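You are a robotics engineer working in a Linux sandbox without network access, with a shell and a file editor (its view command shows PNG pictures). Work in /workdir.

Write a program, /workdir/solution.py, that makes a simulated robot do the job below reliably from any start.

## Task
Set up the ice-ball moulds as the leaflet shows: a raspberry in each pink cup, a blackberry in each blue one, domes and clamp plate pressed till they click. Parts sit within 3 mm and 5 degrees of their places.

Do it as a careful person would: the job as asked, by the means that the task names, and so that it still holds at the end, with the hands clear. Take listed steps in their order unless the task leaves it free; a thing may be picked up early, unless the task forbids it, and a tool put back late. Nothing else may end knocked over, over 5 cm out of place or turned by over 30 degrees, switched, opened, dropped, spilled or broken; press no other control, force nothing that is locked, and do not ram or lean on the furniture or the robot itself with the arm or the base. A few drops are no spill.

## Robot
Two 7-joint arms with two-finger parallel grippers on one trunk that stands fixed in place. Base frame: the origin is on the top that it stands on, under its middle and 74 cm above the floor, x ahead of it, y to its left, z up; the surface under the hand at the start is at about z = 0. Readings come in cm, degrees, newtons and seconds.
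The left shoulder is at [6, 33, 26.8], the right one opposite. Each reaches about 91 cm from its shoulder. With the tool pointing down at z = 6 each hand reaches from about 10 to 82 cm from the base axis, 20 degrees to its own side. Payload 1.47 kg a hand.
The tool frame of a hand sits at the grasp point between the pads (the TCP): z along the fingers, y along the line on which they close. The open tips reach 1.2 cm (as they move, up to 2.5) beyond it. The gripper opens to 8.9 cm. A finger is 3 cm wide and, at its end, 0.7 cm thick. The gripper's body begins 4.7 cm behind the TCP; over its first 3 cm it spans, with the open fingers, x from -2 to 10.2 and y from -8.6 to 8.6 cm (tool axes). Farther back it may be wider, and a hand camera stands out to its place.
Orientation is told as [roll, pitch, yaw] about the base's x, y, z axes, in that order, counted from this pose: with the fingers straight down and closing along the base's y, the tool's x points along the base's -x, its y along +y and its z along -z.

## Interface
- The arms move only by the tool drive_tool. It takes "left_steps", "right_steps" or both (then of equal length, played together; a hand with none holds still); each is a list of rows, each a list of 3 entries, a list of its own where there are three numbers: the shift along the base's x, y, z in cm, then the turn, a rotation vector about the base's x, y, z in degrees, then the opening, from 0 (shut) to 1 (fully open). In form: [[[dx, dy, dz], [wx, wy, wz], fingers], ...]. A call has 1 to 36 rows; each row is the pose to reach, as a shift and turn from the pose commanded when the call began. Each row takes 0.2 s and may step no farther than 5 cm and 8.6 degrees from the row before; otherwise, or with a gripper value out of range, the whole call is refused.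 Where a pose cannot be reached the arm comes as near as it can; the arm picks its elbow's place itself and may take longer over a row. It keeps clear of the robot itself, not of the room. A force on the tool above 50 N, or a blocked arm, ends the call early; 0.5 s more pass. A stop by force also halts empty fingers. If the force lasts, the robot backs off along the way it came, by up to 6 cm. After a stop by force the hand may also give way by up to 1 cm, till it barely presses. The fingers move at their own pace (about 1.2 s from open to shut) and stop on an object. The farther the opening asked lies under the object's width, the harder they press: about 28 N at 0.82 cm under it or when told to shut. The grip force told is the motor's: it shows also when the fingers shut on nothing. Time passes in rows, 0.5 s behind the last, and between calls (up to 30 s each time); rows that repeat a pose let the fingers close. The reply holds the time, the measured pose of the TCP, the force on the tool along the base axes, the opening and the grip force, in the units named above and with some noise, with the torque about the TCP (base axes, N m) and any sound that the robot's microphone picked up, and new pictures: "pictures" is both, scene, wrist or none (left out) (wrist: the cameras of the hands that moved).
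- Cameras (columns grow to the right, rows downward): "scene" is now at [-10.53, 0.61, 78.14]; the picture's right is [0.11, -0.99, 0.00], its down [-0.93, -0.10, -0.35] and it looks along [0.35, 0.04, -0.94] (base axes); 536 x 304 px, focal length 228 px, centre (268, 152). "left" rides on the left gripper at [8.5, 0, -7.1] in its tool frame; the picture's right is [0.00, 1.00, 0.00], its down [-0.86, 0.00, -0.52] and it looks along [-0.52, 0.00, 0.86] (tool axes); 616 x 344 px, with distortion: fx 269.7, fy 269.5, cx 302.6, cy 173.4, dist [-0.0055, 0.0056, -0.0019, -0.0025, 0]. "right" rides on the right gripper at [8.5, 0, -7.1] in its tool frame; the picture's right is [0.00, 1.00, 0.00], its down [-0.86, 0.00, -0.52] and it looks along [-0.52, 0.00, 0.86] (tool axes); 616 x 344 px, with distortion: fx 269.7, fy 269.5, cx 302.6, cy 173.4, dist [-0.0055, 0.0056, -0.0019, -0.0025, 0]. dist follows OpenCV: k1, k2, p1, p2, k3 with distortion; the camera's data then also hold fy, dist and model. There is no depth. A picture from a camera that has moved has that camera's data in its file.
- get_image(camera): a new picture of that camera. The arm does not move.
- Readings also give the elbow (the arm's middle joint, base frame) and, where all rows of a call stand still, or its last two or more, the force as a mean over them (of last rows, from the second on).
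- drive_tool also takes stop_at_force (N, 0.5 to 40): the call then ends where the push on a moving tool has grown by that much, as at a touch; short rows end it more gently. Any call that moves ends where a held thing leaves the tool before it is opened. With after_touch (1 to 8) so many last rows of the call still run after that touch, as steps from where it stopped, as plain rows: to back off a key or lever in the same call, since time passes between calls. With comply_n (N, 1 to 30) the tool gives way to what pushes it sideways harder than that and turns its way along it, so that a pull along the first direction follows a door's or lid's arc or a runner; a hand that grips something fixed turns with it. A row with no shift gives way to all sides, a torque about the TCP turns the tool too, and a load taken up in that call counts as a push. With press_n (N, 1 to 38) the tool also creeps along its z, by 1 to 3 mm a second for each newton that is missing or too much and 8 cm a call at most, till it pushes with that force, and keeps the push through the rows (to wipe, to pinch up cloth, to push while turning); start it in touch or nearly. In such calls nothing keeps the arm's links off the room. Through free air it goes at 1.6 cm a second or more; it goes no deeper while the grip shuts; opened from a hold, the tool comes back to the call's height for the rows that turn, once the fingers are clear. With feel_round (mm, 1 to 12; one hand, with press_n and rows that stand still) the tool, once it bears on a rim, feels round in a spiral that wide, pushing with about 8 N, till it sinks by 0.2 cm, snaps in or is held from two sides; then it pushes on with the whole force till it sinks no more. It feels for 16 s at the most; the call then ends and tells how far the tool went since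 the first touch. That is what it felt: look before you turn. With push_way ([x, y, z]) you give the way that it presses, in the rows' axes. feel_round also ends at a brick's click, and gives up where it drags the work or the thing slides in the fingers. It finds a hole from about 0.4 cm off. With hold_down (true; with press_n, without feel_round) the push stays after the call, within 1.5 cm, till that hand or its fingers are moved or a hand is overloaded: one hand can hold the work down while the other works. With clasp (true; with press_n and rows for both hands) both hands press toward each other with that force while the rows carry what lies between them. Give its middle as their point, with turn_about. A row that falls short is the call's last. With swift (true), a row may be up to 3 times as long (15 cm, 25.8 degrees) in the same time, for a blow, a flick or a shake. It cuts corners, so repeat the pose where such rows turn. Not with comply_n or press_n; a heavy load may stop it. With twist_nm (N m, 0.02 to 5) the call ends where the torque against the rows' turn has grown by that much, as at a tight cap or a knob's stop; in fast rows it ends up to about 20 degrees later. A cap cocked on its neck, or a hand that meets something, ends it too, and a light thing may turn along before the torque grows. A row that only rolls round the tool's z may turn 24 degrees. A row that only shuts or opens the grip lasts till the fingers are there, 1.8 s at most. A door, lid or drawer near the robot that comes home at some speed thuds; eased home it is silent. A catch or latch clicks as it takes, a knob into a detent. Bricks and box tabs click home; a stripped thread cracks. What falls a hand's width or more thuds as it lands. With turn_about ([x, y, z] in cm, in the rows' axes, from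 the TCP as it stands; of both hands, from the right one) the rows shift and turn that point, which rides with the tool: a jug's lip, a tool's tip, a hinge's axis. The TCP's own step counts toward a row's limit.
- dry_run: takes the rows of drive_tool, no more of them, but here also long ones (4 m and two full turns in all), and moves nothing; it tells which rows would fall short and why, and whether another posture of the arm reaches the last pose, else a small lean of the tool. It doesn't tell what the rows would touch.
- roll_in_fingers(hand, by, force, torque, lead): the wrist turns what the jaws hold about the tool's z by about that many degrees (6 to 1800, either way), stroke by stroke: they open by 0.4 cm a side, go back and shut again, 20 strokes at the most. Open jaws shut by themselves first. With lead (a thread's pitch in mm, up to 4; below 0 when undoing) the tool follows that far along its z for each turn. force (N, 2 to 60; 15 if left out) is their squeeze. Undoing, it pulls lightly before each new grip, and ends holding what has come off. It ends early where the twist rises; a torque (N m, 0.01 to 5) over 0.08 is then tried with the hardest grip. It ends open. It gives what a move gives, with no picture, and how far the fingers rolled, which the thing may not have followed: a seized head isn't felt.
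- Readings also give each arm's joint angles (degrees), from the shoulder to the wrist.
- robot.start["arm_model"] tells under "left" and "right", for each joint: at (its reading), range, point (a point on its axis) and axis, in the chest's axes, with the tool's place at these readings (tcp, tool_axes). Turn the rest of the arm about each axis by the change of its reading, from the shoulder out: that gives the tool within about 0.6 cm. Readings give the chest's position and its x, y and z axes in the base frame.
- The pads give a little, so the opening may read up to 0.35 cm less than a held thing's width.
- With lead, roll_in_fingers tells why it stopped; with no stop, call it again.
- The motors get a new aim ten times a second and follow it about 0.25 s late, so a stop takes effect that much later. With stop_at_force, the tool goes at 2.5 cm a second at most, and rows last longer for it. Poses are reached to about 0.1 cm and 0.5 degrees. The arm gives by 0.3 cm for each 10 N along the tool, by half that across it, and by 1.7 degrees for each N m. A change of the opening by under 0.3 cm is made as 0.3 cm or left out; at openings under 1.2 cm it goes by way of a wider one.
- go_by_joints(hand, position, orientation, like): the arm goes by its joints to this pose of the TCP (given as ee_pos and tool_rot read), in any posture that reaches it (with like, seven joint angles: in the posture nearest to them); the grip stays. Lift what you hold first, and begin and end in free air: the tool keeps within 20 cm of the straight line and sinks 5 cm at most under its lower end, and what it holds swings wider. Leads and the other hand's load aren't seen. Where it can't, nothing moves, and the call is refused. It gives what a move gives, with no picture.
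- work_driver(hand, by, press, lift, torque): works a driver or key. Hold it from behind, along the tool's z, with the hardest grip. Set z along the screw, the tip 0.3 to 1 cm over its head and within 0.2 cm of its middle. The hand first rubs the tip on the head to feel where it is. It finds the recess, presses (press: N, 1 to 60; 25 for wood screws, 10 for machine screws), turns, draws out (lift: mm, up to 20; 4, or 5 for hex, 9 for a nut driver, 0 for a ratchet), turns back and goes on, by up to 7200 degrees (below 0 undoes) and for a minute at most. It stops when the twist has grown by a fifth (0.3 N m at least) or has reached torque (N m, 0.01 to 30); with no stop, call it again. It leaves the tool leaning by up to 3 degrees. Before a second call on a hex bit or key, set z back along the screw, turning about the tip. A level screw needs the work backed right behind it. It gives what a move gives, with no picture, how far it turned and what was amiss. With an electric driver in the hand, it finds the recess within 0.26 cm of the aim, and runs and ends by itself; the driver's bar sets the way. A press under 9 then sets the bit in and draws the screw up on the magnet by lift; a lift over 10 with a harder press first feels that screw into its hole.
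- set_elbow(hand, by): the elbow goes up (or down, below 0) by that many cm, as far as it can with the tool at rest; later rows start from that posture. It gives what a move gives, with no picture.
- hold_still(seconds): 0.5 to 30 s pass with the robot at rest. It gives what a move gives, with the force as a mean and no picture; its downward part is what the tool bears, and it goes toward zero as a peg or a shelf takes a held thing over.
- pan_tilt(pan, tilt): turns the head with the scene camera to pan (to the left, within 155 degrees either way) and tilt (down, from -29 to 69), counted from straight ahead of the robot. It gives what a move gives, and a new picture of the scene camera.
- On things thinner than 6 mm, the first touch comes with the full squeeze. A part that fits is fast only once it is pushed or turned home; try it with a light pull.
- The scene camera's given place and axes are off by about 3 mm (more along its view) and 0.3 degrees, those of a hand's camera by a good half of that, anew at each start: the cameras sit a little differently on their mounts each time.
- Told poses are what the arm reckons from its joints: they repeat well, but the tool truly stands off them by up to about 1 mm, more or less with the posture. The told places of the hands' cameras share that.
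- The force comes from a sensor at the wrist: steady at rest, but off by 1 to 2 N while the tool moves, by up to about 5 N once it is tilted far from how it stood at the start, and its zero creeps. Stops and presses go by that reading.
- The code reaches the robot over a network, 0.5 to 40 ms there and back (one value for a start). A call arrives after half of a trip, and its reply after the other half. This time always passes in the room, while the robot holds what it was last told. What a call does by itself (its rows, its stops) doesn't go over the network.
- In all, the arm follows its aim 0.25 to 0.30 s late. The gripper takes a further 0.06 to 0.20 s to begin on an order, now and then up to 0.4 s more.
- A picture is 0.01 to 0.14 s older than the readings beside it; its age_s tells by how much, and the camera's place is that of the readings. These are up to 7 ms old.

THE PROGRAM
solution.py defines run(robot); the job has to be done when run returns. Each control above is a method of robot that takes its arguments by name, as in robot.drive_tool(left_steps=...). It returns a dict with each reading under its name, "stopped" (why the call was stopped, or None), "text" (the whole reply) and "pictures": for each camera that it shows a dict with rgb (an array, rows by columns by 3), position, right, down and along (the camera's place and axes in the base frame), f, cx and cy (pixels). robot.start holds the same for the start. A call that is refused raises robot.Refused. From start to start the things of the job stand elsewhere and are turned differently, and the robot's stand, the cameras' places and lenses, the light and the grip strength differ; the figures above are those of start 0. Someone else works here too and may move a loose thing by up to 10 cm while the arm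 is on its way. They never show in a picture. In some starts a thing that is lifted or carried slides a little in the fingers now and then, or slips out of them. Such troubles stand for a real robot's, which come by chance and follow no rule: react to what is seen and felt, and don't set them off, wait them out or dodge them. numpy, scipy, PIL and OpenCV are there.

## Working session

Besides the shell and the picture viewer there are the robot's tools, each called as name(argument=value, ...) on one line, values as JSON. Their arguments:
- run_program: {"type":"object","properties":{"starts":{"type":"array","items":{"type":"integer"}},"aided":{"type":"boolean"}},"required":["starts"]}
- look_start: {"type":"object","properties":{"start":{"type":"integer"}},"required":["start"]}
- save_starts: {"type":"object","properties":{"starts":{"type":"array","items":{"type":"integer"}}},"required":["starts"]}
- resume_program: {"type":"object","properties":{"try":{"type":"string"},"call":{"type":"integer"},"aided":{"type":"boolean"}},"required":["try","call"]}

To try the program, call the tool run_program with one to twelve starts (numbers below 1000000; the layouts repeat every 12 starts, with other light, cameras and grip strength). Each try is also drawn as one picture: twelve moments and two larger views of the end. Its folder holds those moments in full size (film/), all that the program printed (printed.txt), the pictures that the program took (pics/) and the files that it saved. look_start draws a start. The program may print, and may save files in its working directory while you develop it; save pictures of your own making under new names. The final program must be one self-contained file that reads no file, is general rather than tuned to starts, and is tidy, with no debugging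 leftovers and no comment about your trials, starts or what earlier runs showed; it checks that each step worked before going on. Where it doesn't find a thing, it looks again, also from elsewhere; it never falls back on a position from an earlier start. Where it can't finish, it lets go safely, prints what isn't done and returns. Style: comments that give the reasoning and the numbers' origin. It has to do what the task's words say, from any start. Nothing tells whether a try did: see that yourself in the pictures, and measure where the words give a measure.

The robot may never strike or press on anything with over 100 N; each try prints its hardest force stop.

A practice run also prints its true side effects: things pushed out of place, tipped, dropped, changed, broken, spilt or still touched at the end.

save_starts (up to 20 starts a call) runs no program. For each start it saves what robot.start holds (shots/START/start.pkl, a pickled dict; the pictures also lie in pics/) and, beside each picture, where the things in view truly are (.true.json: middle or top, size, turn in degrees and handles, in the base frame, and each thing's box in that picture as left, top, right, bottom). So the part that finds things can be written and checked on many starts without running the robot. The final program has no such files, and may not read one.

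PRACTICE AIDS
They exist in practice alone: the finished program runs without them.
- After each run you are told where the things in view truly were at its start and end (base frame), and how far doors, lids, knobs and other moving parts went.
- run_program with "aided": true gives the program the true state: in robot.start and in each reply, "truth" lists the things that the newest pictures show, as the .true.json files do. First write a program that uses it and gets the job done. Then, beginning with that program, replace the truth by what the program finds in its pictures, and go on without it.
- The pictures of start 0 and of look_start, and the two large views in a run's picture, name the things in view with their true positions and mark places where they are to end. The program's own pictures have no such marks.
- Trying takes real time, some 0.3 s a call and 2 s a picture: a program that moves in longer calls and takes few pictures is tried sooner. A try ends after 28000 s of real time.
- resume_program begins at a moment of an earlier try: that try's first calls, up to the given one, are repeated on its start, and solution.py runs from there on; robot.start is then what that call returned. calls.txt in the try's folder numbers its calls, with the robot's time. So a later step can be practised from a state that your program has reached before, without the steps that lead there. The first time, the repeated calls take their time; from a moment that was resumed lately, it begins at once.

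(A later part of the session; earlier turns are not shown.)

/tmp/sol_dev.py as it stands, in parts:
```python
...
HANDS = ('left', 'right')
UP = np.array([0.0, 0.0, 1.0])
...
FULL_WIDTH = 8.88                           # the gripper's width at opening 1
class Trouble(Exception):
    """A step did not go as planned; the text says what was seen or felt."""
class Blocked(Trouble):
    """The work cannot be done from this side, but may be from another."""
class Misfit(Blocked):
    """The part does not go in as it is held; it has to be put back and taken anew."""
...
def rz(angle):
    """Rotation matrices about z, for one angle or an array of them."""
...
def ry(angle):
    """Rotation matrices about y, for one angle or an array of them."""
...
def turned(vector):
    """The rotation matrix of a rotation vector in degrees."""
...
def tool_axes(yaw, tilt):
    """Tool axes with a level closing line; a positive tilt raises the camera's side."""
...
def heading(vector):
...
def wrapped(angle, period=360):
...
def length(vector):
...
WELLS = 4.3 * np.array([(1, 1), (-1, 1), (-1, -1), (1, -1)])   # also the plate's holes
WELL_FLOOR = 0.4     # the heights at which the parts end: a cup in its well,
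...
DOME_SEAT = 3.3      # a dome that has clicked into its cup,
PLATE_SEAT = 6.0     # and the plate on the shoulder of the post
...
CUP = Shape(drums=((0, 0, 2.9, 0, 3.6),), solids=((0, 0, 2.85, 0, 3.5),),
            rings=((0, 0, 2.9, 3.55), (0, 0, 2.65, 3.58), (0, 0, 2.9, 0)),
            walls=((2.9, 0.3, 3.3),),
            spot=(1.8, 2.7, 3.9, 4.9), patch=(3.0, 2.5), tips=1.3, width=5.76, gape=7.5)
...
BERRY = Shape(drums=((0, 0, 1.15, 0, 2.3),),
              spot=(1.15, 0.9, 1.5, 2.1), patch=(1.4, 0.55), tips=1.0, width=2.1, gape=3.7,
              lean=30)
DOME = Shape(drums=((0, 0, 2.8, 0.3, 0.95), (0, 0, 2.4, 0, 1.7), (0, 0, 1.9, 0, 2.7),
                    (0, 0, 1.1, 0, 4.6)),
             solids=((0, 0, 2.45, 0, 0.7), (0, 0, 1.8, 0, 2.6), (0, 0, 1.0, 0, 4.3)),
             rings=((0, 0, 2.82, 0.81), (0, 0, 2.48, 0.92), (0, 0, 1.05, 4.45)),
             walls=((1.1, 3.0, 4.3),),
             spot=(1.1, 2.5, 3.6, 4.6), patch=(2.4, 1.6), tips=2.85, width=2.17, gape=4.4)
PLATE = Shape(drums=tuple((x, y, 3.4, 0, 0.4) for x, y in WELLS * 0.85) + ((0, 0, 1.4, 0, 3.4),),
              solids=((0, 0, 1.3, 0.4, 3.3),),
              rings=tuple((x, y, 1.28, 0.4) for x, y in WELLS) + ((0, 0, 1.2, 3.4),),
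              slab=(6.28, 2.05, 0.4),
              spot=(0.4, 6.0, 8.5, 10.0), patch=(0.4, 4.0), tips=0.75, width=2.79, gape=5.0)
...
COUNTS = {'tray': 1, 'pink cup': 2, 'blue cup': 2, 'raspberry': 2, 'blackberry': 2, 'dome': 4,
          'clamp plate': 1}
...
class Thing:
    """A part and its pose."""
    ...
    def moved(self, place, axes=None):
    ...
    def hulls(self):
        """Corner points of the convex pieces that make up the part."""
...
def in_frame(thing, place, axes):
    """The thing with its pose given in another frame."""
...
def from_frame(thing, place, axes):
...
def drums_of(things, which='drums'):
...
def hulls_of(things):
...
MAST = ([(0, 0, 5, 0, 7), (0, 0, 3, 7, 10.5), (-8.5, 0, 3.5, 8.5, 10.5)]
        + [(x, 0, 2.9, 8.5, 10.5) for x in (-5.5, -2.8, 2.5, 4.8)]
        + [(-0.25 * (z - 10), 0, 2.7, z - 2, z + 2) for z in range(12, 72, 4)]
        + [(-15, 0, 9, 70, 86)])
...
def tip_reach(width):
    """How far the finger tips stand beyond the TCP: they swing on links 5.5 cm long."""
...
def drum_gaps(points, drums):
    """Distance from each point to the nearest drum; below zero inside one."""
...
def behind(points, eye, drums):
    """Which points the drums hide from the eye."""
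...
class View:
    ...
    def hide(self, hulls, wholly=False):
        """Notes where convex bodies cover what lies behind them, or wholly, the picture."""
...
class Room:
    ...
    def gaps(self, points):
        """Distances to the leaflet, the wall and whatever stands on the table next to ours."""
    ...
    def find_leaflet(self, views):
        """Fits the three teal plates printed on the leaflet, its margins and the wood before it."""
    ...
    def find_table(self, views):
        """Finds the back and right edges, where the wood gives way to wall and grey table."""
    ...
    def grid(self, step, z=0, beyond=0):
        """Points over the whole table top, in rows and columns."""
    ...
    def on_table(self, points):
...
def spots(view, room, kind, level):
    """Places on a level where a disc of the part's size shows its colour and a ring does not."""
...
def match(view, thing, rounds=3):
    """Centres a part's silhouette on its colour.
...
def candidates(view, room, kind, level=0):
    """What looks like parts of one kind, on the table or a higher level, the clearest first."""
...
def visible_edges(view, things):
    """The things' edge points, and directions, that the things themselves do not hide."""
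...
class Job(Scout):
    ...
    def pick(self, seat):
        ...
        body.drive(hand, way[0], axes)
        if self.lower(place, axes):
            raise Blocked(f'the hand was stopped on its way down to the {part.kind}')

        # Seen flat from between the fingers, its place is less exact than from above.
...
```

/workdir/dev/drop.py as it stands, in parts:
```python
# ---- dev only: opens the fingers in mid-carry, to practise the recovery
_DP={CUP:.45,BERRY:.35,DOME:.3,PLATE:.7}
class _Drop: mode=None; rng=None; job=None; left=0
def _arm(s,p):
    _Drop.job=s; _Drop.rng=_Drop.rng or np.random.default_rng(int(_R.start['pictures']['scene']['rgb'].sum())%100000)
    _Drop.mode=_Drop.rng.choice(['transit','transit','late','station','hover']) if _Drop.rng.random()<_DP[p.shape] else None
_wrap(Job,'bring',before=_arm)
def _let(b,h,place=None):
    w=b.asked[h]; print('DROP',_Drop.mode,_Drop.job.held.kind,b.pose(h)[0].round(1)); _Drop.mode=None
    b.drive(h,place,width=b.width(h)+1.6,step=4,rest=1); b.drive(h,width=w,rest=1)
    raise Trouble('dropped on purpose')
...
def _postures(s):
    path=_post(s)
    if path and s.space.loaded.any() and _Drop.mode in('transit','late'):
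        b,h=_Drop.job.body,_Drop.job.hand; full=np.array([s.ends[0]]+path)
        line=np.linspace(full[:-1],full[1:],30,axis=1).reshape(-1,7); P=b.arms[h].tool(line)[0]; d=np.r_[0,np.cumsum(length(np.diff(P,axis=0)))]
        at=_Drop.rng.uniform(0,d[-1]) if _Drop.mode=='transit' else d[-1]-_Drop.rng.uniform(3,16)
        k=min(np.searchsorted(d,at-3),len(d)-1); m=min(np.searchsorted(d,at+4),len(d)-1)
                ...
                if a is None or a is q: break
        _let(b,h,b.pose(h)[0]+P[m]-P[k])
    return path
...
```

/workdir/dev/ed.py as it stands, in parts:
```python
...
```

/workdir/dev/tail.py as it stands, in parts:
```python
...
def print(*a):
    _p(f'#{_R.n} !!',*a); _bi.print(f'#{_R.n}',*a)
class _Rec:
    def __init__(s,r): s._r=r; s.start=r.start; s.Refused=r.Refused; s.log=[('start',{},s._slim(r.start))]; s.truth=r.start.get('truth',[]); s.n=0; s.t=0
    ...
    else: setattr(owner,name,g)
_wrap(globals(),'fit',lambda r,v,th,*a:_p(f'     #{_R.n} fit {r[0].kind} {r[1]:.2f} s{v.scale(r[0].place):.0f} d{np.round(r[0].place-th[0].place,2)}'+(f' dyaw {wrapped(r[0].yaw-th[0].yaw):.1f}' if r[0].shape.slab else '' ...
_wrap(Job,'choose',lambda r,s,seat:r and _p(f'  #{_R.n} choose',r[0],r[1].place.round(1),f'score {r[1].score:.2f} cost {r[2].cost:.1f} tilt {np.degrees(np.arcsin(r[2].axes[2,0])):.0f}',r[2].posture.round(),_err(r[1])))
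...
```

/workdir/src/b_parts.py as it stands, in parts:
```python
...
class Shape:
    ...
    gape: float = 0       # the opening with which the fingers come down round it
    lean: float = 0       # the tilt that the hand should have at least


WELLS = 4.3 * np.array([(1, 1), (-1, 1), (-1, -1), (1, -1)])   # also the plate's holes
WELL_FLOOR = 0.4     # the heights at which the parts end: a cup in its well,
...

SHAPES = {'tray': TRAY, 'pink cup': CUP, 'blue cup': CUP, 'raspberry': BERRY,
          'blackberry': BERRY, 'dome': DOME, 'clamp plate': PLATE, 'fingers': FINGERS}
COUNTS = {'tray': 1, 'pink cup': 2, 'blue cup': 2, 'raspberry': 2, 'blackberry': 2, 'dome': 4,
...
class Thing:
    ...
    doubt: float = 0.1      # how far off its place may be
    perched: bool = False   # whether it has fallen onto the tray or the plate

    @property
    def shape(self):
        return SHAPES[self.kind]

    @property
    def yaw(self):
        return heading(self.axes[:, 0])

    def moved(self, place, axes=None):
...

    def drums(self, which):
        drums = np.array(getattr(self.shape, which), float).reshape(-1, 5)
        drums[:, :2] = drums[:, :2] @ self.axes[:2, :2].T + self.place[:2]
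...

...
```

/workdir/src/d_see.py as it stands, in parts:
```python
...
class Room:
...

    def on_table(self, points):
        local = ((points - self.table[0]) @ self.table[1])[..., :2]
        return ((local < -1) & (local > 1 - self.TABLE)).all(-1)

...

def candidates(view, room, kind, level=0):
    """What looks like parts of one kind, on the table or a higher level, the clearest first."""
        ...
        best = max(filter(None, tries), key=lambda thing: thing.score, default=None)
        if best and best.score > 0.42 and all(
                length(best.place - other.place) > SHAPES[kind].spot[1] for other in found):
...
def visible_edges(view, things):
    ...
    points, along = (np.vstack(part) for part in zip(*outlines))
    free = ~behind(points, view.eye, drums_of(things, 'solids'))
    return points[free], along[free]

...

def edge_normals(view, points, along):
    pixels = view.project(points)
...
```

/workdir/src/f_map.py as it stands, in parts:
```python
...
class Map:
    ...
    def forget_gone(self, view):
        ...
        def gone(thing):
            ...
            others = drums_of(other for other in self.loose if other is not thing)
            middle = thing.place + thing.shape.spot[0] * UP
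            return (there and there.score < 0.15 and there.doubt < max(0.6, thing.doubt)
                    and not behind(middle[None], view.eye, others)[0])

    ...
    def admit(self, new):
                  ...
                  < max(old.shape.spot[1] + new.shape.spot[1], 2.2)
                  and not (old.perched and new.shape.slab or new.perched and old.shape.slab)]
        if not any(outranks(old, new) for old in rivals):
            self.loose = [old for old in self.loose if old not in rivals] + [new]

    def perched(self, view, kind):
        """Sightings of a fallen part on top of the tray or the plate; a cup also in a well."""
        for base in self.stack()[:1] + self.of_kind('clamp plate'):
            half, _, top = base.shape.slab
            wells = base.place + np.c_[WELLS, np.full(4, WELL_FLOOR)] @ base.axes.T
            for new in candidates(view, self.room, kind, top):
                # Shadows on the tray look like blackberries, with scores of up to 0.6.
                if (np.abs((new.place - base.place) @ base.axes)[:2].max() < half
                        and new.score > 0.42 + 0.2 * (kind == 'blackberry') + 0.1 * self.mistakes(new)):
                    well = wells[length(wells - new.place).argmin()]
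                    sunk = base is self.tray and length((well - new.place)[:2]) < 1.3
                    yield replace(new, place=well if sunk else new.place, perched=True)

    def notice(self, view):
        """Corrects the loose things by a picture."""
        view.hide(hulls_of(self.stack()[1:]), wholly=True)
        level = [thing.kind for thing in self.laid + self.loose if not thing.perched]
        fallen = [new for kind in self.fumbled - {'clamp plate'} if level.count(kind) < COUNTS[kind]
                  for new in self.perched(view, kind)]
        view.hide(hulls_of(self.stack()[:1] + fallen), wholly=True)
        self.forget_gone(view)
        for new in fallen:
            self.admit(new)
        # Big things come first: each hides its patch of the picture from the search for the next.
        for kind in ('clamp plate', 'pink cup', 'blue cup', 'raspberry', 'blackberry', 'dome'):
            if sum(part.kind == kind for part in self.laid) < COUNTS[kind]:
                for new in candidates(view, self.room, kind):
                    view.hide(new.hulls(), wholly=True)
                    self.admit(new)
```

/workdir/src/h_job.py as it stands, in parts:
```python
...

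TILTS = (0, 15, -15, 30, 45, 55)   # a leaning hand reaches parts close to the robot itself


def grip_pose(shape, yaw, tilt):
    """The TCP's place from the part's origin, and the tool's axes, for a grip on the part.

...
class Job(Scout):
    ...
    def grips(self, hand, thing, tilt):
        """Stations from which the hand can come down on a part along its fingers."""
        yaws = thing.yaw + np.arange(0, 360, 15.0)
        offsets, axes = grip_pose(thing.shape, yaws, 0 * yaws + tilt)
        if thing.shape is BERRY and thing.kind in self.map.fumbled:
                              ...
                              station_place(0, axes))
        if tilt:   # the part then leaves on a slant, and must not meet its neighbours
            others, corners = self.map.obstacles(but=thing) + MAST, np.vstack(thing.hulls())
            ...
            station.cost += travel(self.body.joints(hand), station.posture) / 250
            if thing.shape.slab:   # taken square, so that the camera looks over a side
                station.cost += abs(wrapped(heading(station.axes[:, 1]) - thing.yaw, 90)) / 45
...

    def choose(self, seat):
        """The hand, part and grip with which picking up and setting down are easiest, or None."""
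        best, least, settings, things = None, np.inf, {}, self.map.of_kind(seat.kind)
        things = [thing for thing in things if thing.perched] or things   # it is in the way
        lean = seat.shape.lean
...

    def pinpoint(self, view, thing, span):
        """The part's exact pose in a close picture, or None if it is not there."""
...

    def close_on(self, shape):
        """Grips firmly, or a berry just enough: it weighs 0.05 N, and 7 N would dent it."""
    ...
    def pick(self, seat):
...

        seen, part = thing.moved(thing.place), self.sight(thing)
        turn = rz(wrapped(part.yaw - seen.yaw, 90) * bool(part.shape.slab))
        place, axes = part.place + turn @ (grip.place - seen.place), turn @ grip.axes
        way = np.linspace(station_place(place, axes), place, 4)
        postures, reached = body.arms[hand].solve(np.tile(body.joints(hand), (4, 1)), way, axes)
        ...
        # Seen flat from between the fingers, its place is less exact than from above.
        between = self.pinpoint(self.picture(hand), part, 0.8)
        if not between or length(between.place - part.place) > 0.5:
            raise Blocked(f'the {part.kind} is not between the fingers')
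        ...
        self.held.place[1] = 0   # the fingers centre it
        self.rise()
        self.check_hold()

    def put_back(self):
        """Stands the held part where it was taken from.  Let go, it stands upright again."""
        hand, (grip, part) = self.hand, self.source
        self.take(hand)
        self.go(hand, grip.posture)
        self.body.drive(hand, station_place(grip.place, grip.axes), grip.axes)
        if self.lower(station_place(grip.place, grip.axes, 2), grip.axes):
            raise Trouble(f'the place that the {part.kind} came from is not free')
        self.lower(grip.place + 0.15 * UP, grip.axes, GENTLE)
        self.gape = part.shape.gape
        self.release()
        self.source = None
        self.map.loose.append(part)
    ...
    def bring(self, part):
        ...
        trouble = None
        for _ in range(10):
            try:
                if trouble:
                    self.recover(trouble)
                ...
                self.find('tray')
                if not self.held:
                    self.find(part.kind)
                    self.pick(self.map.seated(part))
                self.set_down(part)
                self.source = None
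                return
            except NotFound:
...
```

View /workdir/view/a.png

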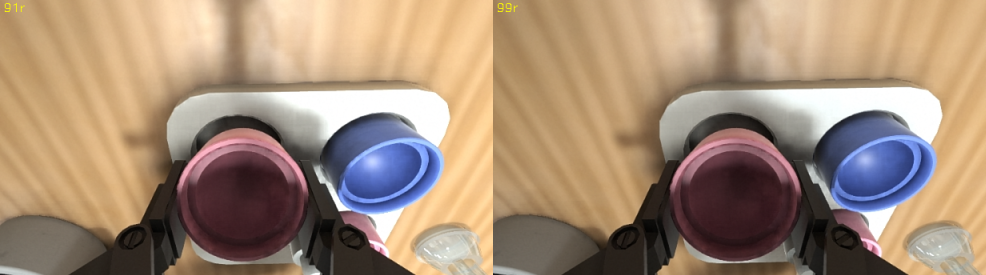

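```bash
cd /workdir
python3 - <<'E'
exec(open('/workdir/dev/ed.py').read())
sub(P,'''    lean: float = 0       # the tilt that the hand should have at least
''','''    lean: float = 0       # the tilt that the hand should have at least
    roll: float = 0       # lying on its side: the angle of its axis from the vertical,
    waist: float = 0      # and how far along that axis it is taken
''')
sub(P,'''
SHAPES = {''','''
# A cup or dome that has fallen over rests on its widest ring, and is taken across that.
ON_SIDE = {CUP: replace(CUP, roll=90, waist=1.8),
           DOME: replace(DOME, roll=117, waist=0.8, width=5.55, gape=7.5)}

SHAPES = {''')
sub(P,'''    perched: bool = False   # whether it has fallen onto the tray or the plate
''','''    perched: bool = False   # whether it has fallen onto the tray or the plate,
    toppled: bool = False   # or over
''')
sub(P,'''        return SHAPES[self.kind]

    @property
    def yaw(self):
        return heading(self.axes[:, 0])
''','''        return ON_SIDE[SHAPES[self.kind]] if self.toppled else SHAPES[self.kind]

    @property
    def yaw(self):
        return heading(self.axes[:, 1]) - 90

    @property
    def middle(self):
        return self.place + self.shape.spot[0] * self.axes[:, 2]
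''')
sub(P,'''    def drums(self, which):
''','''    def on_side(self, yaw):
        """The part as it would lie here with its top toward that side."""
        shape = ON_SIDE[SHAPES[self.kind]]
        axes = rz(yaw) @ ry(shape.roll)
        place = np.r_[(self.middle - shape.spot[0] * axes[:, 2])[:2], 2.92]
        return replace(self, place=place, axes=axes, toppled=True)

    def drums(self, which):
        if self.toppled:   # one drum round it all
            return [np.r_[self.middle[:2], 3.4, 0, 5.8]] * (which == 'drums')
''')
sub(D,'''    free = ~behind(points, view.eye, drums_of(things, 'solids'))
''','''    free = ~np.any([behind((points - thing.place) @ thing.axes, (view.eye - thing.place) @ thing.axes,
                           thing.shape.solids) for thing in things], 0)
''')
sub(M,'''            middle = thing.place + thing.shape.spot[0] * UP
''','')
sub(M,"behind(middle[None], view.eye, others)","behind(thing.middle[None], view.eye, others)")
E
cat > dev/s5.py <<'E'
exec(open('dev/v1.py').read().split("if __name__=='__main__' and len(sys.argv)>1")[0])
ims=[]; cnt={}
for run in ['038_start%d'%k for k in (0,1,2,3,4,6)]:
    L=load(run); b=body_at(L,0); m=Map(); V=[b.view(c,m.room) for c in ('scene','left','right')]; m.room.find_leaflet(V); m.room.find_table(V)
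    for n,(name,kw,r) in enumerate(L):
        if isinstance(r,str) or kw.get('pictures')!='wrist': continue
        h=hand_of(kw); w=r[h+'_gripper_width']
        if not(abs(w-4.4)<.15 or abs(w-7.5)<.15) or not 11<r[h+'_ee_pos'][2]<16.5: continue
        b=body_at(L,n); P,A=b.pose(h); aim=P-A[:,2]*(P[2]-3)/A[2,2]
        c=[(t,th) for t,th in truth_things(r) if th.shape in(CUP,DOME) and length((th.place-aim)[:2])<3.5 and t['centre'][2]<3]
        if not c: continue
        t,th=c[0]; lying=t.get('tilt',0)>60; key=(run,th.kind[-3:],lying); cnt[key]=cnt.get(key,0)+1
        if cnt[key]>(4 if lying else 1): continue
        v=b.view(h,m.room); C=[x for x in candidates(v,m.room,th.kind) if length((x.place-th.place)[:2])<3.5]
        if not C: print(run,n,th.kind,lying,'no candidate'); continue
        t0=time.time(); up,sh=fit(v,[C[0]],[],level_freedoms(1.0)); ms=match(v,up,0)
        G=sorted(filter(None,[match(v,C[0].on_side(y)) for y in range(0,360,15)]),key=lambda x:-x.score)
        F=[fit(v,[g],[],level_freedoms(0.8,10)) for g in G]; k=int(np.argmax([f[1] for f in F])); f,s2=F[k]; m2=match(v,f,0)
        far=max([x[1] for x in F if abs(wrapped(x[0].yaw-f.yaw))>40])
        print(run[4:],n,th.kind[-4:],'LYING' if lying else 'up   ',f'upright {sh:.2f}/{ms.score if ms else 0:.2f} side {s2:.2f}/{m2.score if m2 else 0:.2f} rank {k} next {far:.2f} yaw {wrapped(f.yaw):.0f} err',(f.place+f.axes[:,2]*t['size'][2]/2-t['centre']).round(1) if lying else '',f'{time.time()-t0:.0f}s')
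        if lying and cnt[key] in(1,3): ims.append(zoom(v,[f],sc=2,half=(75,65),gain=1.1))
mont(ims,'view/a.png',4,1)
E
python3 dev/s5.py
```

```text
start0 17  cup up    upright 0.88/0.91 side 0.53/0.46 rank 17 next 0.52 yaw -95 err  1s
start0 324 dome up    upright 0.85/0.74 side 0.56/0.66 rank 2 next 0.49 yaw 122 err  1s
start0 384 dome LYING upright 0.40/0.48 side 0.69/0.70 rank 0 next 0.57 yaw 96 err [ 0.1  0.2 -0. ] 1s
start0 391 dome LYING upright 0.33/0.60 side 0.59/0.74 rank 1 next 0.56 yaw 93 err [-0.1  0.  -0. ] 1s
start0 420 dome LYING upright 0.36/0.52 side 0.67/0.77 rank 1 next 0.51 yaw 73 err [-0.  -0.3 -0. ] 1s
038_start0 423 dome True no candidate
start1 13  cup up    upright 0.94/0.85 side 0.63/0.56 rank 6 next 0.60 yaw 33 err  1s
038_start1 320 dome False no candidate
start1 413 dome LYING upright 0.41/0.52 side 0.70/0.53 rank 0 next 0.56 yaw 77 err [-0.   0.1 -0. ] 1s
038_start1 443 dome True no candidate
038_start1 454 dome True no candidate
start1 463 dome LYING upright 0.37/0.63 side 0.82/0.78 rank 0 next 0.54 yaw -5 err [ 0.2 -0.  -0. ] 1s
start2 10  cup up    upright 0.87/0.91 side 0.52/0.28 rank 22 next 0.52 yaw 90 err  1s
start2 351 dome up    upright 0.86/0.71 side 0.50/0.68 rank 0 next 0.47 yaw 125 err  1s
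start2 436 dome LYING upright 0.25/0.63 side 0.62/0.70 rank 0 next 0.44 yaw 51 err [ 0.  -0.1 -0. ] 1s
038_start2 440 dome True no candidate
start2 447 dome LYING upright 0.27/0.48 side 0.76/0.68 rank 1 next 0.47 yaw 49 err [ 0.2 -0.1 -0. ] 1s
038_start2 451 dome True no candidate
start3 14  cup up    upright 0.84/0.79 side 0.50/0.47 rank 15 next 0.45 yaw -168 err  1s
start3 266 dome up    upright 0.88/0.54 side 0.67/0.46 rank 0 next 0.47 yaw -175 err  1s
038_start3 353 dome True no candidate
038_start3 376 dome True no candidate
start3 384 dome LYING upright 0.34/0.58 side 0.78/0.77 rank 2 next 0.54 yaw 86 err [-0.1  0.  -0. ] 1s
start3 391 dome LYING upright 0.33/0.53 side 0.74/0.68 rank 0 next 0.59 yaw 89 err [-0.1 -0.  -0. ] 1s
start4 11  cup up    upright 0.88/0.92 side 0.52/0.81 rank 1 next 0.45 yaw -125 err  1s
start4 295 dome up    upright 0.83/0.77 side 0.66/0.68 rank 1 next 0.48 yaw 100 err  1s
start4 366 dome LYING upright 0.44/0.46 side 0.75/0.74 rank 0 next 0.51 yaw -116 err [-0.2 -0.  -0. ] 1s
start4 373 dome LYING upright 0.41/0.43 side 0.79/0.73 rank 0 next 0.48 yaw -107 err [-0.  -0.1 -0. ] 1s
start4 381 dome LYING upright 0.42/0.62 side 0.76/0.83 rank 0 next 0.51 yaw -111 err [-0.1 -0.  -0. ] 1s
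038_start4 410 dome True no candidate
start6 22  cup up    upright 0.89/0.88 side 0.56/0.37 rank 14 next 0.51 yaw 117 err  1s
start6 77  cup LYING upright 0.31/0.71 side 0.91/0.85 rank 3 next 0.85 yaw -48 err [-0.  -0.1  0. ] 1s
038_start6 85 pink cup True no candidate
038_start6 100 pink cup True no candidate
start6 109  cup LYING upright 0.30/0.33 side 0.74/0.86 rank 0 next 0.72 yaw 125 err [-0.  0.  0.] 1s
```

View /workdir/view/a.png

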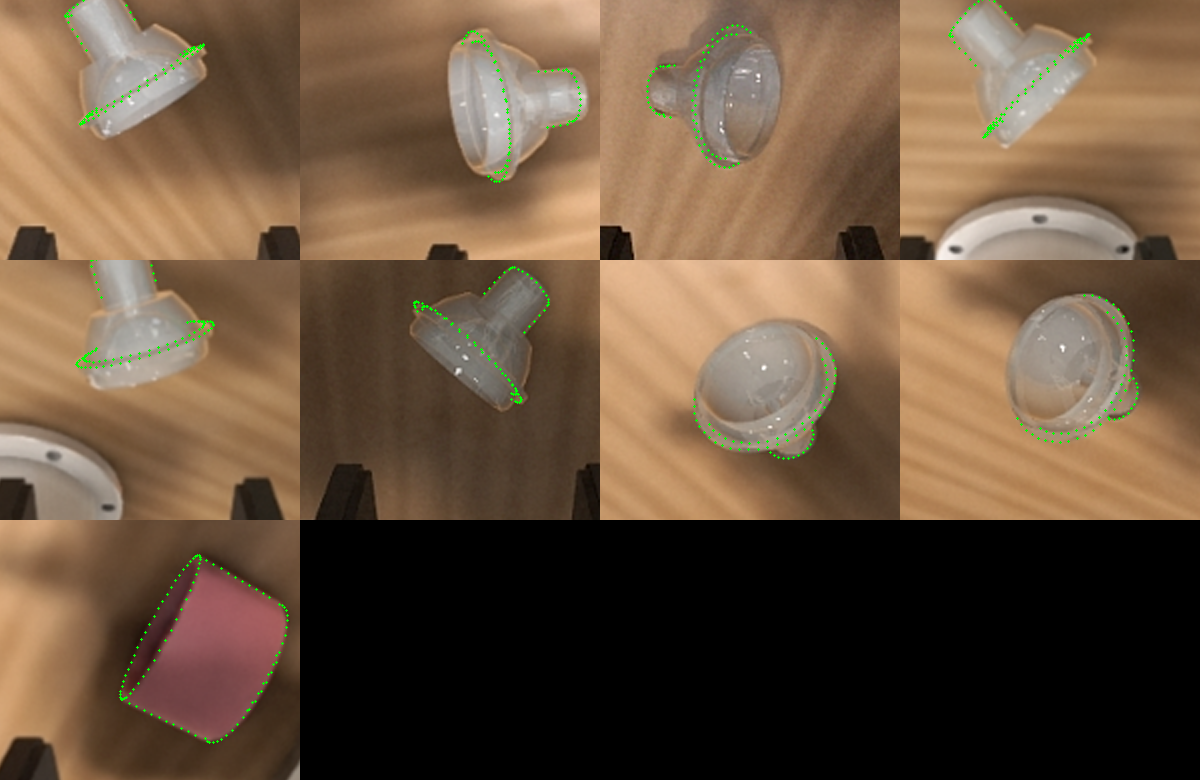

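```bash
cd /workdir && cat > dev/s6.py <<'E'
exec(open('dev/v1.py').read().split("if __name__=='__main__' and len(sys.argv)>1")[0])
for run,ns in (('038_start0',[423]),('038_start1',[320,443,454]),('038_start2',[440,451]),('038_start3',[353,376]),('038_start4',[410]),('038_start6',[85,100])):
    L=load(run); b=body_at(L,0); m=Map(); V=[b.view(c,m.room) for c in ('scene','left','right')]; m.room.find_leaflet(V); m.room.find_table(V)
    for n in ns:
        r=L[n][2]; h=hand_of(L[n][1]); b=body_at(L,n); P,A=b.pose(h); aim=P-A[:,2]*(P[2]-3)/A[2,2]
        t,th=[(t,th) for t,th in truth_things(r) if th.shape in(CUP,DOME) and length((th.place-aim)[:2])<3.5 and t['centre'][2]<3][0]
        v=b.view(h,m.room); sp=[p for p in spots(v,m.room,th.kind,0) if length((p-th.place)[:2])<3.5]
        g=Thing(th.kind,sp[0] if sp else th.place*(1,1,0)); u=match(v,g); s=max([x.score for x in [match(v,g.on_side(y)) for y in range(0,360,45)] if x],default=0)
        print(run,n,th.kind,t.get('tilt'),'spots',len(sp),'upright',u and round(u.score,2),'side',round(s,2))
E
python3 dev/s6.py
```

```text
038_start0 423 dome 117 spots 1 upright 0.4 side 0.58
038_start1 320 dome 0 spots 1 upright 0.36 side 0.39
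038_start1 443 dome 117 spots 1 upright 0.41 side 0.58
038_start1 454 dome 117 spots 1 upright 0.33 side 0.45
038_start2 440 dome 117 spots 1 upright 0.31 side 0.39
038_start2 451 dome 117 spots 1 upright 0.34 side 0.37
038_start3 353 dome 117 spots 1 upright 0.4 side 0.55
038_start3 376 dome 116 spots 1 upright 0.4 side 0.46
038_start4 410 dome 117 spots 1 upright 0.41 side 0.52
038_start6 85 pink cup 90 spots 1 upright 0.35 side 0.51
038_start6 100 pink cup 90 spots 1 upright 0.37 side 0.51
```

```bash
cd /workdir && python3 - <<'E'
exec(open('/workdir/dev/ed.py').read())
between(P,"ON_SIDE = {","\nSHAPES = {",'''ON_SIDE = {CUP: replace(CUP, roll=90, waist=1.8, solids=((0, 0, 2.85, 0.05, 2.9),),
                        rings=CUP.rings + ((0, 0, 2.2, 2.95),)),
           DOME: replace(DOME, roll=117, waist=0.8, width=5.55, gape=7.5,
                         rings=DOME.rings + ((0, 0, 2.5, -0.02), (0, 0, 1.85, 2.7)))}
''')
sub(P,'''    def on_side(self, yaw):''','''    def upright(self):
        """The part as it would stand here."""
        place = self.middle * (1, 1, 0)
        return replace(self, place=place, axes=np.eye(3), toppled=False) if self.toppled else self

    def on_side(self, yaw):''')
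sub(D,"def candidates(view, room, kind, level=0):","def candidates(view, room, kind, level=0, least=0.42):")
sub(D,"best.score > 0.42 and all(","best.score > least and all(")
sub(D,'''def edge_normals(''','''def fit_on_side(view, thing, blockers):
    """Like `fit`, for a part that lies on its side with its top any way round."""
    guesses = filter(None, (match(view, thing.on_side(yaw)) for yaw in range(0, 360, 15)))
    fits = [fit(view, [guess], blockers, level_freedoms(0.8, 10)) for guess in guesses]
    # A cup's foot shows only edges that its mouth shows too, so their number counts as well.
    return max(fits, key=lambda result: result[1] ** 2 * len(visible_edges(view, result[:1])[0]),
               default=(thing, 0.0))


def edge_normals(''')
between(M,"    def perched(self, view, kind):","        self.forget_gone(view)",'''    def perched(self, view, kind):
        """Sightings of a fallen part on top of the tray, of what is in it, or of the plate."""
        for base in self.stack()[:1] + self.of_kind('clamp plate'):
            half, _, top = base.shape.slab
            hollows = np.c_[WELLS, np.full(4, WELL_FLOOR)]
            if SHAPES[kind] is PLATE:   # it lies on the domes' spouts, unless it has found the post
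                top, hollows = DOME_SEAT + DOME.drums[-1][4], PLATE_SEAT * UP[None]
            hollows = base.place + hollows @ base.axes.T
            # Shadows on the tray look like blackberries, with scores of up to 0.6.
            least = 0.62 if kind == 'blackberry' else 0.42
            for new in candidates(view, self.room, kind, top, least):
                if (np.abs((new.place - base.place) @ base.axes)[:2].max() < half
                        and new.score > least + 0.1 * self.mistakes(new)):
                    hollow = hollows[length(hollows - new.place).argmin()]
                    sunk = base is self.tray and length((hollow - new.place)[:2]) < 1.3
                    yield replace(new, place=hollow if sunk else new.place, perched=True)

    def notice(self, view):
        """Corrects the loose things by a picture."""
        sure = [thing.kind for thing in self.laid + self.loose
                if thing.score > 0.42 and not thing.perched]
        lost = [kind for kind in self.fumbled if sure.count(kind) < COUNTS[kind]]
        if 'clamp plate' not in lost:
            view.hide(hulls_of(self.stack()[1:]), wholly=True)
        fallen = [new for kind in lost for new in self.perched(view, kind)]
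        view.hide(hulls_of(self.stack() + fallen), wholly=True)
''')
sub(M,'''                for new in candidates(view, self.room, kind):
''','''                # Fallen over, a part fills only a third of its upright silhouette.
                least = 0.3 if kind in lost and SHAPES[kind] in ON_SIDE else 0.42
                for new in candidates(view, self.room, kind, 0, least):
''')
sub(M,'''                  and not (old.perched and new.shape.slab or new.perched and old.shape.slab)]
''','''                  and not any(one.perched and not one.shape.slab and other.shape.slab
                              for one, other in ((old, new), (new, old)))]
''')

# ---- job
sub(J,'''TILTS = (0, 15, -15, 30, 45, 55)   # a leaning hand reaches parts close to the robot itself
''','''TILTS = (0, 15, -15, 30, 45, 55)   # a leaning hand reaches parts close to the robot itself
# To right a part, the hand leans to its top's side and swings over: from these tilts to those.
# Beyond -30 the camera would meet the table, beyond 60 the wrist.
RIGHTING = {-30: 55, 55: -30, -15: 60, 45: -30, 0: 60}
''')
between(J,"        yaws = thing.yaw + np.arange(0, 360, 15.0)\n","        if tilt:   # the part",'''        shape = thing.shape
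        if thing.toppled:   # the tips go 1 beyond its axis
            axes = tool_axes(np.array([thing.yaw + 180 * (tilt <= 0)]), np.array([tilt]))
            offsets = shape.waist * thing.axes[:, 2] + (1 - tip_reach(shape.width)) * axes[..., 2]
        else:
            yaws = thing.yaw + np.arange(0, 360, 15.0)
            offsets, axes = grip_pose(shape, yaws, 0 * yaws + tilt)
        if shape is BERRY and thing.kind in self.map.fumbled:
            offsets -= 0.45 * UP   # it may lie on its side now, and is safer taken round its middle
        found = self.stations(hand, self.grip_space(hand, thing), thing.place + offsets, axes,
                              station_place(0, axes))
''')
sub(J,"            if thing.shape.slab:   # taken square","            if shape.slab:   # taken square")
sub(J,'''    def choose(self, seat):
        """The hand, part and grip with which picking up and setting down are easiest, or None."""
        best, least, settings, things = None, np.inf, {}, self.map.of_kind(seat.kind)
''','''    def standing_room(self, hand, part, grip):
        """Where to stand up a part that was gripped as it lay: a station, and the part there."""
        held = in_frame(part, grip.place, grip.axes)
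        yaws = np.arange(0, 360, 15.0)
        axes = tool_axes(yaws, 0 * yaws + RIGHTING[round(np.degrees(np.arcsin(grip.axes[2, 0])))])
        # It comes down on the edge of its foot, leaning so little that it falls upright.
        corners = np.vstack(held.hulls()) @ np.swapaxes(axes, -1, -2)
        offsets = -(axes @ held.place) * (1, 1, 0) - corners[..., 2:].min(1) * UP
        drums = self.map.obstacles(but=part)
        space = self.space(hand, part.shape.gape, drums, floor=-9, alone=True)
        spots = self.map.room.grid(7).reshape(-1, 3)
        spots = spots[(drum_gaps(spots, drums + MAST) > 8) & (self.map.room.gaps(spots) > 15)
                      & self.map.room.on_table(spots, 10)]
        for spot in spots[np.argsort(length(spots - part.place))[:8]]:
            found = self.stations(hand, space, spot + offsets, axes, station_place(0, axes))
            if found:
                return (min(found, key=lambda station: station.cost_from(grip.posture)),
                        Thing(part.kind, spot, doubt=1.0))
        return None

    def choose_righting(self, thing):
        """Like `choose`, for a part that lies on its side."""
        for tilt in RIGHTING:
            grips = [(hand, grip) for hand in HANDS for grip in self.grips(hand, thing, tilt)]
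            for hand, grip in sorted(grips, key=lambda pair: pair[1].cost)[:2]:
                if grip.cost < 8 and self.standing_room(hand, thing, grip):
                    return hand, thing, grip
        return None

    def choose(self, seat):
        """The hand, part and grip with which picking up and setting down are easiest, or None."""
        best, least, settings, things = None, np.inf, {}, self.map.of_kind(seat.kind)
        for thing in things:
            if thing.toppled:
                return self.choose_righting(thing)
''')
sub(D,'''    def on_table(self, points):
        local = ((points - self.table[0]) @ self.table[1])[..., :2]
        return ((local < -1) & (local > 1 - self.TABLE)).all(-1)''','''    def on_table(self, points, margin=1):
        local = ((points - self.table[0]) @ self.table[1])[..., :2]
        return ((local < -margin) & (local > margin - self.TABLE)).all(-1)''')
between(J,"    def pinpoint(self","    def close_on(",'''    def pinpoint(self, view, thing, span, fallen=False):
        """The part's exact pose in a close picture, or None if it is not there."""
        others = [other for other in self.map.stack() + self.map.loose if other is not thing]
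        blockers, thing = drums_of(others, 'solids'), thing.upright()
        found, share = fit(view, [thing], blockers,
                           level_freedoms(span, 7 * span * bool(thing.shape.slab)))
        # A part shows some 0.8 of its edges in its true pose, and up to 0.5 in a wrong one.
        if fallen and share < 0.6 and thing.shape in ON_SIDE and not thing.perched:
            lying, more = fit_on_side(view, thing, blockers)
            if more > max(share + 0.15, 0.55):
                return lying
        return found if share > 0.3 else None

    def sight(self, thing):
        """Looks down on the part that the hand has come for, and corrects its place in the map."""
        view = self.picture(self.hand)
        cover = view.cover.copy()
        self.look(view)
        view.cover = cover
        near = [other for other in self.map.of_kind(thing.kind)
                if length((other.middle - thing.middle)[:2]) < 2.2 + thing.toppled]
        if not near:
            raise Trouble(f'the {thing.kind} is not where it was seen')
        part = self.pinpoint(view, near[0], 1.0, fallen=thing.kind in self.map.fumbled)
        self.map.loose.remove(near[0])
        if not part:
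            self.map.mistaken.append(near[0].place)
            raise Blocked(f'what was taken for a {thing.kind} does not look like one from close by')
        self.map.loose.append(part)
        if part.toppled != thing.toppled or part.toppled and abs(wrapped(part.yaw - thing.yaw)) > 20:
            raise Trouble(f'the {thing.kind} {"lies" if part.toppled else "stands"} differently')
        return part

''')
sub(J,'''        seen, part = thing.moved(thing.place), self.sight(thing)
        turn = rz(wrapped(part.yaw - seen.yaw, 90) * bool(part.shape.slab))
        place, axes = part.place + turn @ (grip.place - seen.place), turn @ grip.axes
''','''        part = self.sight(thing)
        turn = rz(wrapped(part.yaw - thing.yaw, 90) * bool(part.shape.slab or part.toppled))
        place, axes = part.place + turn @ (grip.place - thing.place), turn @ grip.axes
''')
sub(J,'''        between = self.pinpoint(self.picture(hand), part, 0.8)
''','''        between = part if part.toppled else self.pinpoint(self.picture(hand), part, 0.8)
''')
sub(J,'''        self.rise()
        self.check_hold()

    def put_back(self):
        """Stands the held part where it was taken from.  Let go, it stands upright again."""
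        hand, (grip, part) = self.hand, self.source
''','''        self.rise()
        self.check_hold()
        if part.toppled:
            self.source = self.standing_room(hand, part, self.source[0]) or self.source
            raise Misfit(f'the {part.kind} has to be stood up first')

    def put_back(self):
        """Stands the held part on the table again.  Let go, it stands upright."""
        hand, (grip, part) = self.hand, self.source
''')
sub(J,'''        self.gape = part.shape.gape
        self.release()
        self.source = None''','''        self.gape = self.held.shape.gape
        self.release()
        self.source = None''')
sub(J,"f'the place that the {part.kind} came from is not free'","f'the place to put the {part.kind} back on is not free'")
sub(J,'''                if not self.held:
                    self.find(part.kind)
                    self.pick(self.map.seated(part))
''','''                if not self.held:
                    self.find(part.kind)
                    self.pick(self.map.seated(part))
                if self.held.toppled:
                    raise Misfit(f'the {part.kind} has to be stood up first')
''')
sub(J,'''            self.source = self.standing_room(hand, part, self.source[0]) or self.source
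            raise Misfit(f'the {part.kind} has to be stood up first')
''','''            self.source = self.standing_room(hand, part, self.source[0]) or self.source
''')
sub(J,"        for _ in range(10):\n            try:\n                if trouble:","        for _ in range(14):\n            try:\n                if trouble:")
E
grep -n "def look_after" -A18 src/h_job.py; grep -n "fumbled" src/*.py
```

```text
443:    def look_after(self, part, clicked=False, fallen=False):
444-        """Looks down from the hand that has just held the part; returns whether that is set up.
445-
446-        A berry that has fallen into its cup is as it should be.  Anything else that has fallen
447-        into its seat counts as loose, to be taken again and set down properly.
448-        """
449-        self.body.drive(self.hand, width=FULL_WIDTH)
450-        view = self.picture(self.hand)
451-        if clicked or self.map.shows_seated(view, part):
452-            if fallen and part.shape is not BERRY:
453-                self.map.loose.append(replace(self.map.seated(part), perched=True))
454-            else:
455-                self.map.laid.append(part)
456-        self.look(view)
457-        return part in self.map.laid
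458-
459-    # ----------------------------------------------------------------------------- the steps
460-
461-    def recover(self, trouble):
src/f_map.py:23:        self.fumbled = set()   # the kinds of which a part has escaped the fingers
src/f_map.py:135:        lost = [kind for kind in self.fumbled if sure.count(kind) < COUNTS[kind]]
src/h_job.py:95:        if shape is BERRY and thing.kind in self.map.fumbled:
src/h_job.py:220:            self.map.fumbled.add(kind)
src/h_job.py:248:        part = self.pinpoint(view, near[0], 1.0, fallen=thing.kind in self.map.fumbled)
src/h_job.py:302:            self.map.fumbled.add(part.kind)
```

```bash
cd /workdir && python3 - <<'E'
exec(open('/workdir/dev/ed.py').read())
sub(J,'''        self.check_hold()
        if part.toppled:
            self.source = self.standing_room(hand, part, self.source[0]) or self.source
''','''        self.check_hold()
''')
sub(J,'''        hand, (grip, part) = self.hand, self.source
        self.take(hand)
''','''        hand, (grip, part) = self.hand, self.source
        if part.kind in self.map.fumbled and part.shape is not BERRY:   # it may have lain badly
            grip, part = self.standing_room(hand, part, grip) or self.source
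        self.take(hand)
''')
between(J,"    def standing_room(","    def choose_righting(",'''    def standing_room(self, hand, part, grip):
        """Where to stand up a part that was gripped as it lay: a station, and the part there."""
        held, room = in_frame(part, grip.place, grip.axes), self.map.room
        yaws, tilt = np.arange(0, 360, 15.0), round(np.degrees(np.arcsin(grip.axes[2, 0])))
        axes = tool_axes(yaws, 0 * yaws + (RIGHTING[tilt] if part.toppled else tilt))
        # It comes down on the edge of its foot, leaning so little that it falls upright.
        corners = np.vstack(held.hulls()) @ np.swapaxes(axes, -1, -2)
        offsets = -(axes @ held.place) * (1, 1, 0) - corners[..., 2:].min(1) * UP
        drums = self.map.obstacles(but=part)
        space = self.space(hand, part.shape.gape, drums, floor=-9, alone=True)
        spots = room.grid(7).reshape(-1, 3)
        spots = spots[(drum_gaps(spots, drums + MAST) > part.shape.spot[3] + 3)
                      & (room.gaps(spots) > 15) & room.on_table(spots, 10)]
        for spot in spots[np.argsort(length(spots - part.place))[:8]]:
            found = self.stations(hand, space, spot + offsets, axes, station_place(0, axes))
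            if found:
                best = min(found, key=lambda station: station.cost_from(grip.posture))
                yaw = from_frame(held, best.place, best.axes).yaw
                return best, Thing(part.kind, spot, rz(yaw), doubt=1.0)
        return None

''')
sub(J,"if grip.cost < 8 and self.standing_room","if self.standing_room")
sub(J,'''        if self.lower(place, axes):
            raise Blocked(f'the hand was stopped''','''        if self.lower(place, axes):
            self.map.fumbled.add(part.kind)
            raise Blocked(f'the hand was stopped''')
between(J,"    def look_after(","        self.look(view)\n        return part in",'''    def look_after(self, part, clicked=False, fallen=False):
        """Looks down from the hand that has just held the part; returns whether that is set up.

        A berry that has fallen into its cup is as it should be.  Anything else that has fallen
        counts as loose, to be taken again and set down properly.
        """
        self.body.drive(self.hand, width=FULL_WIDTH)
        view = self.picture(self.hand)
        if clicked or self.map.shows_seated(view, part):
            if not fallen or part.shape is BERRY:
                self.map.laid.append(part)
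            elif part.shape is DOME:   # too pale to be found on the tray by its silhouette
                self.map.loose.append(replace(self.map.seated(part), perched=True))
''')
D_='/workdir/dev/drop.py'
sub(D_,"_DP={CUP:.45,BERRY:.35,DOME:.3,PLATE:.7}","_DP={CUP:.5,BERRY:.0,DOME:.45,PLATE:1}\n_DM={CUP:['tip','tip','late','station'],DOME:['transit'],PLATE:['late','late','station'],BERRY:['transit','late']}")
sub(D_,"_Drop.rng.choice(['transit','transit','late','station','hover'])","_Drop.rng.choice(_DM[p.shape])")
sub(D_,"_Drop.mode in('transit','late')","_Drop.mode in('transit','late','tip')")
sub(D_,"if _Drop.mode=='transit' else d[-1]-_Drop.rng.uniform(3,16)","if _Drop.mode!='late' else d[-1]-_Drop.rng.uniform(2,12)")
sub(D_,"        _let(b,h,b.pose(h)[0]+P[m]-P[k])","        if _Drop.mode=='tip': a=b.pose(h)[1]; b.drive(h,None,turned(a[:,1]*(50-np.degrees(np.arcsin(a[2,0]))))@a)\n        _let(b,h,b.pose(h)[0]+P[m]-P[k])")
sub(D_,"b.drive(h,place,width=b.width(h)+1.6,step=4,rest=1)","b.drive(h,place,width=b.width(h)+1.6,step=4,rest=3)")
sub(T,"_wrap(globals(),'fit',lambda r,v,th,*a:_p(","_wrap(globals(),'fit_on_side',lambda r,*a:_p(f'     #{_R.n} on side {r[1]:.2f} yaw {r[0].yaw:.0f}',_err(r[0])))\n_wrap(globals(),'fit',lambda r,v,th,*a:0 if th[0].toppled else _p(")
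sub(T,"    _p(f'#{_R.n} !!',*a); _bi.print(f'#{_R.n}',*a)","    _p(f'#{_R.n} !!',*a)\n    if 'on purpose' not in str(a[0]): _bi.print(f'#{_R.n}',*[str(x).split(': ',1)[-1][:75] if 'Traceback' not in str(x) and 'File' not in str(x) else x for x in a])")
E
python3 dev/build.py tail drop
```

```text
2125 lines
```

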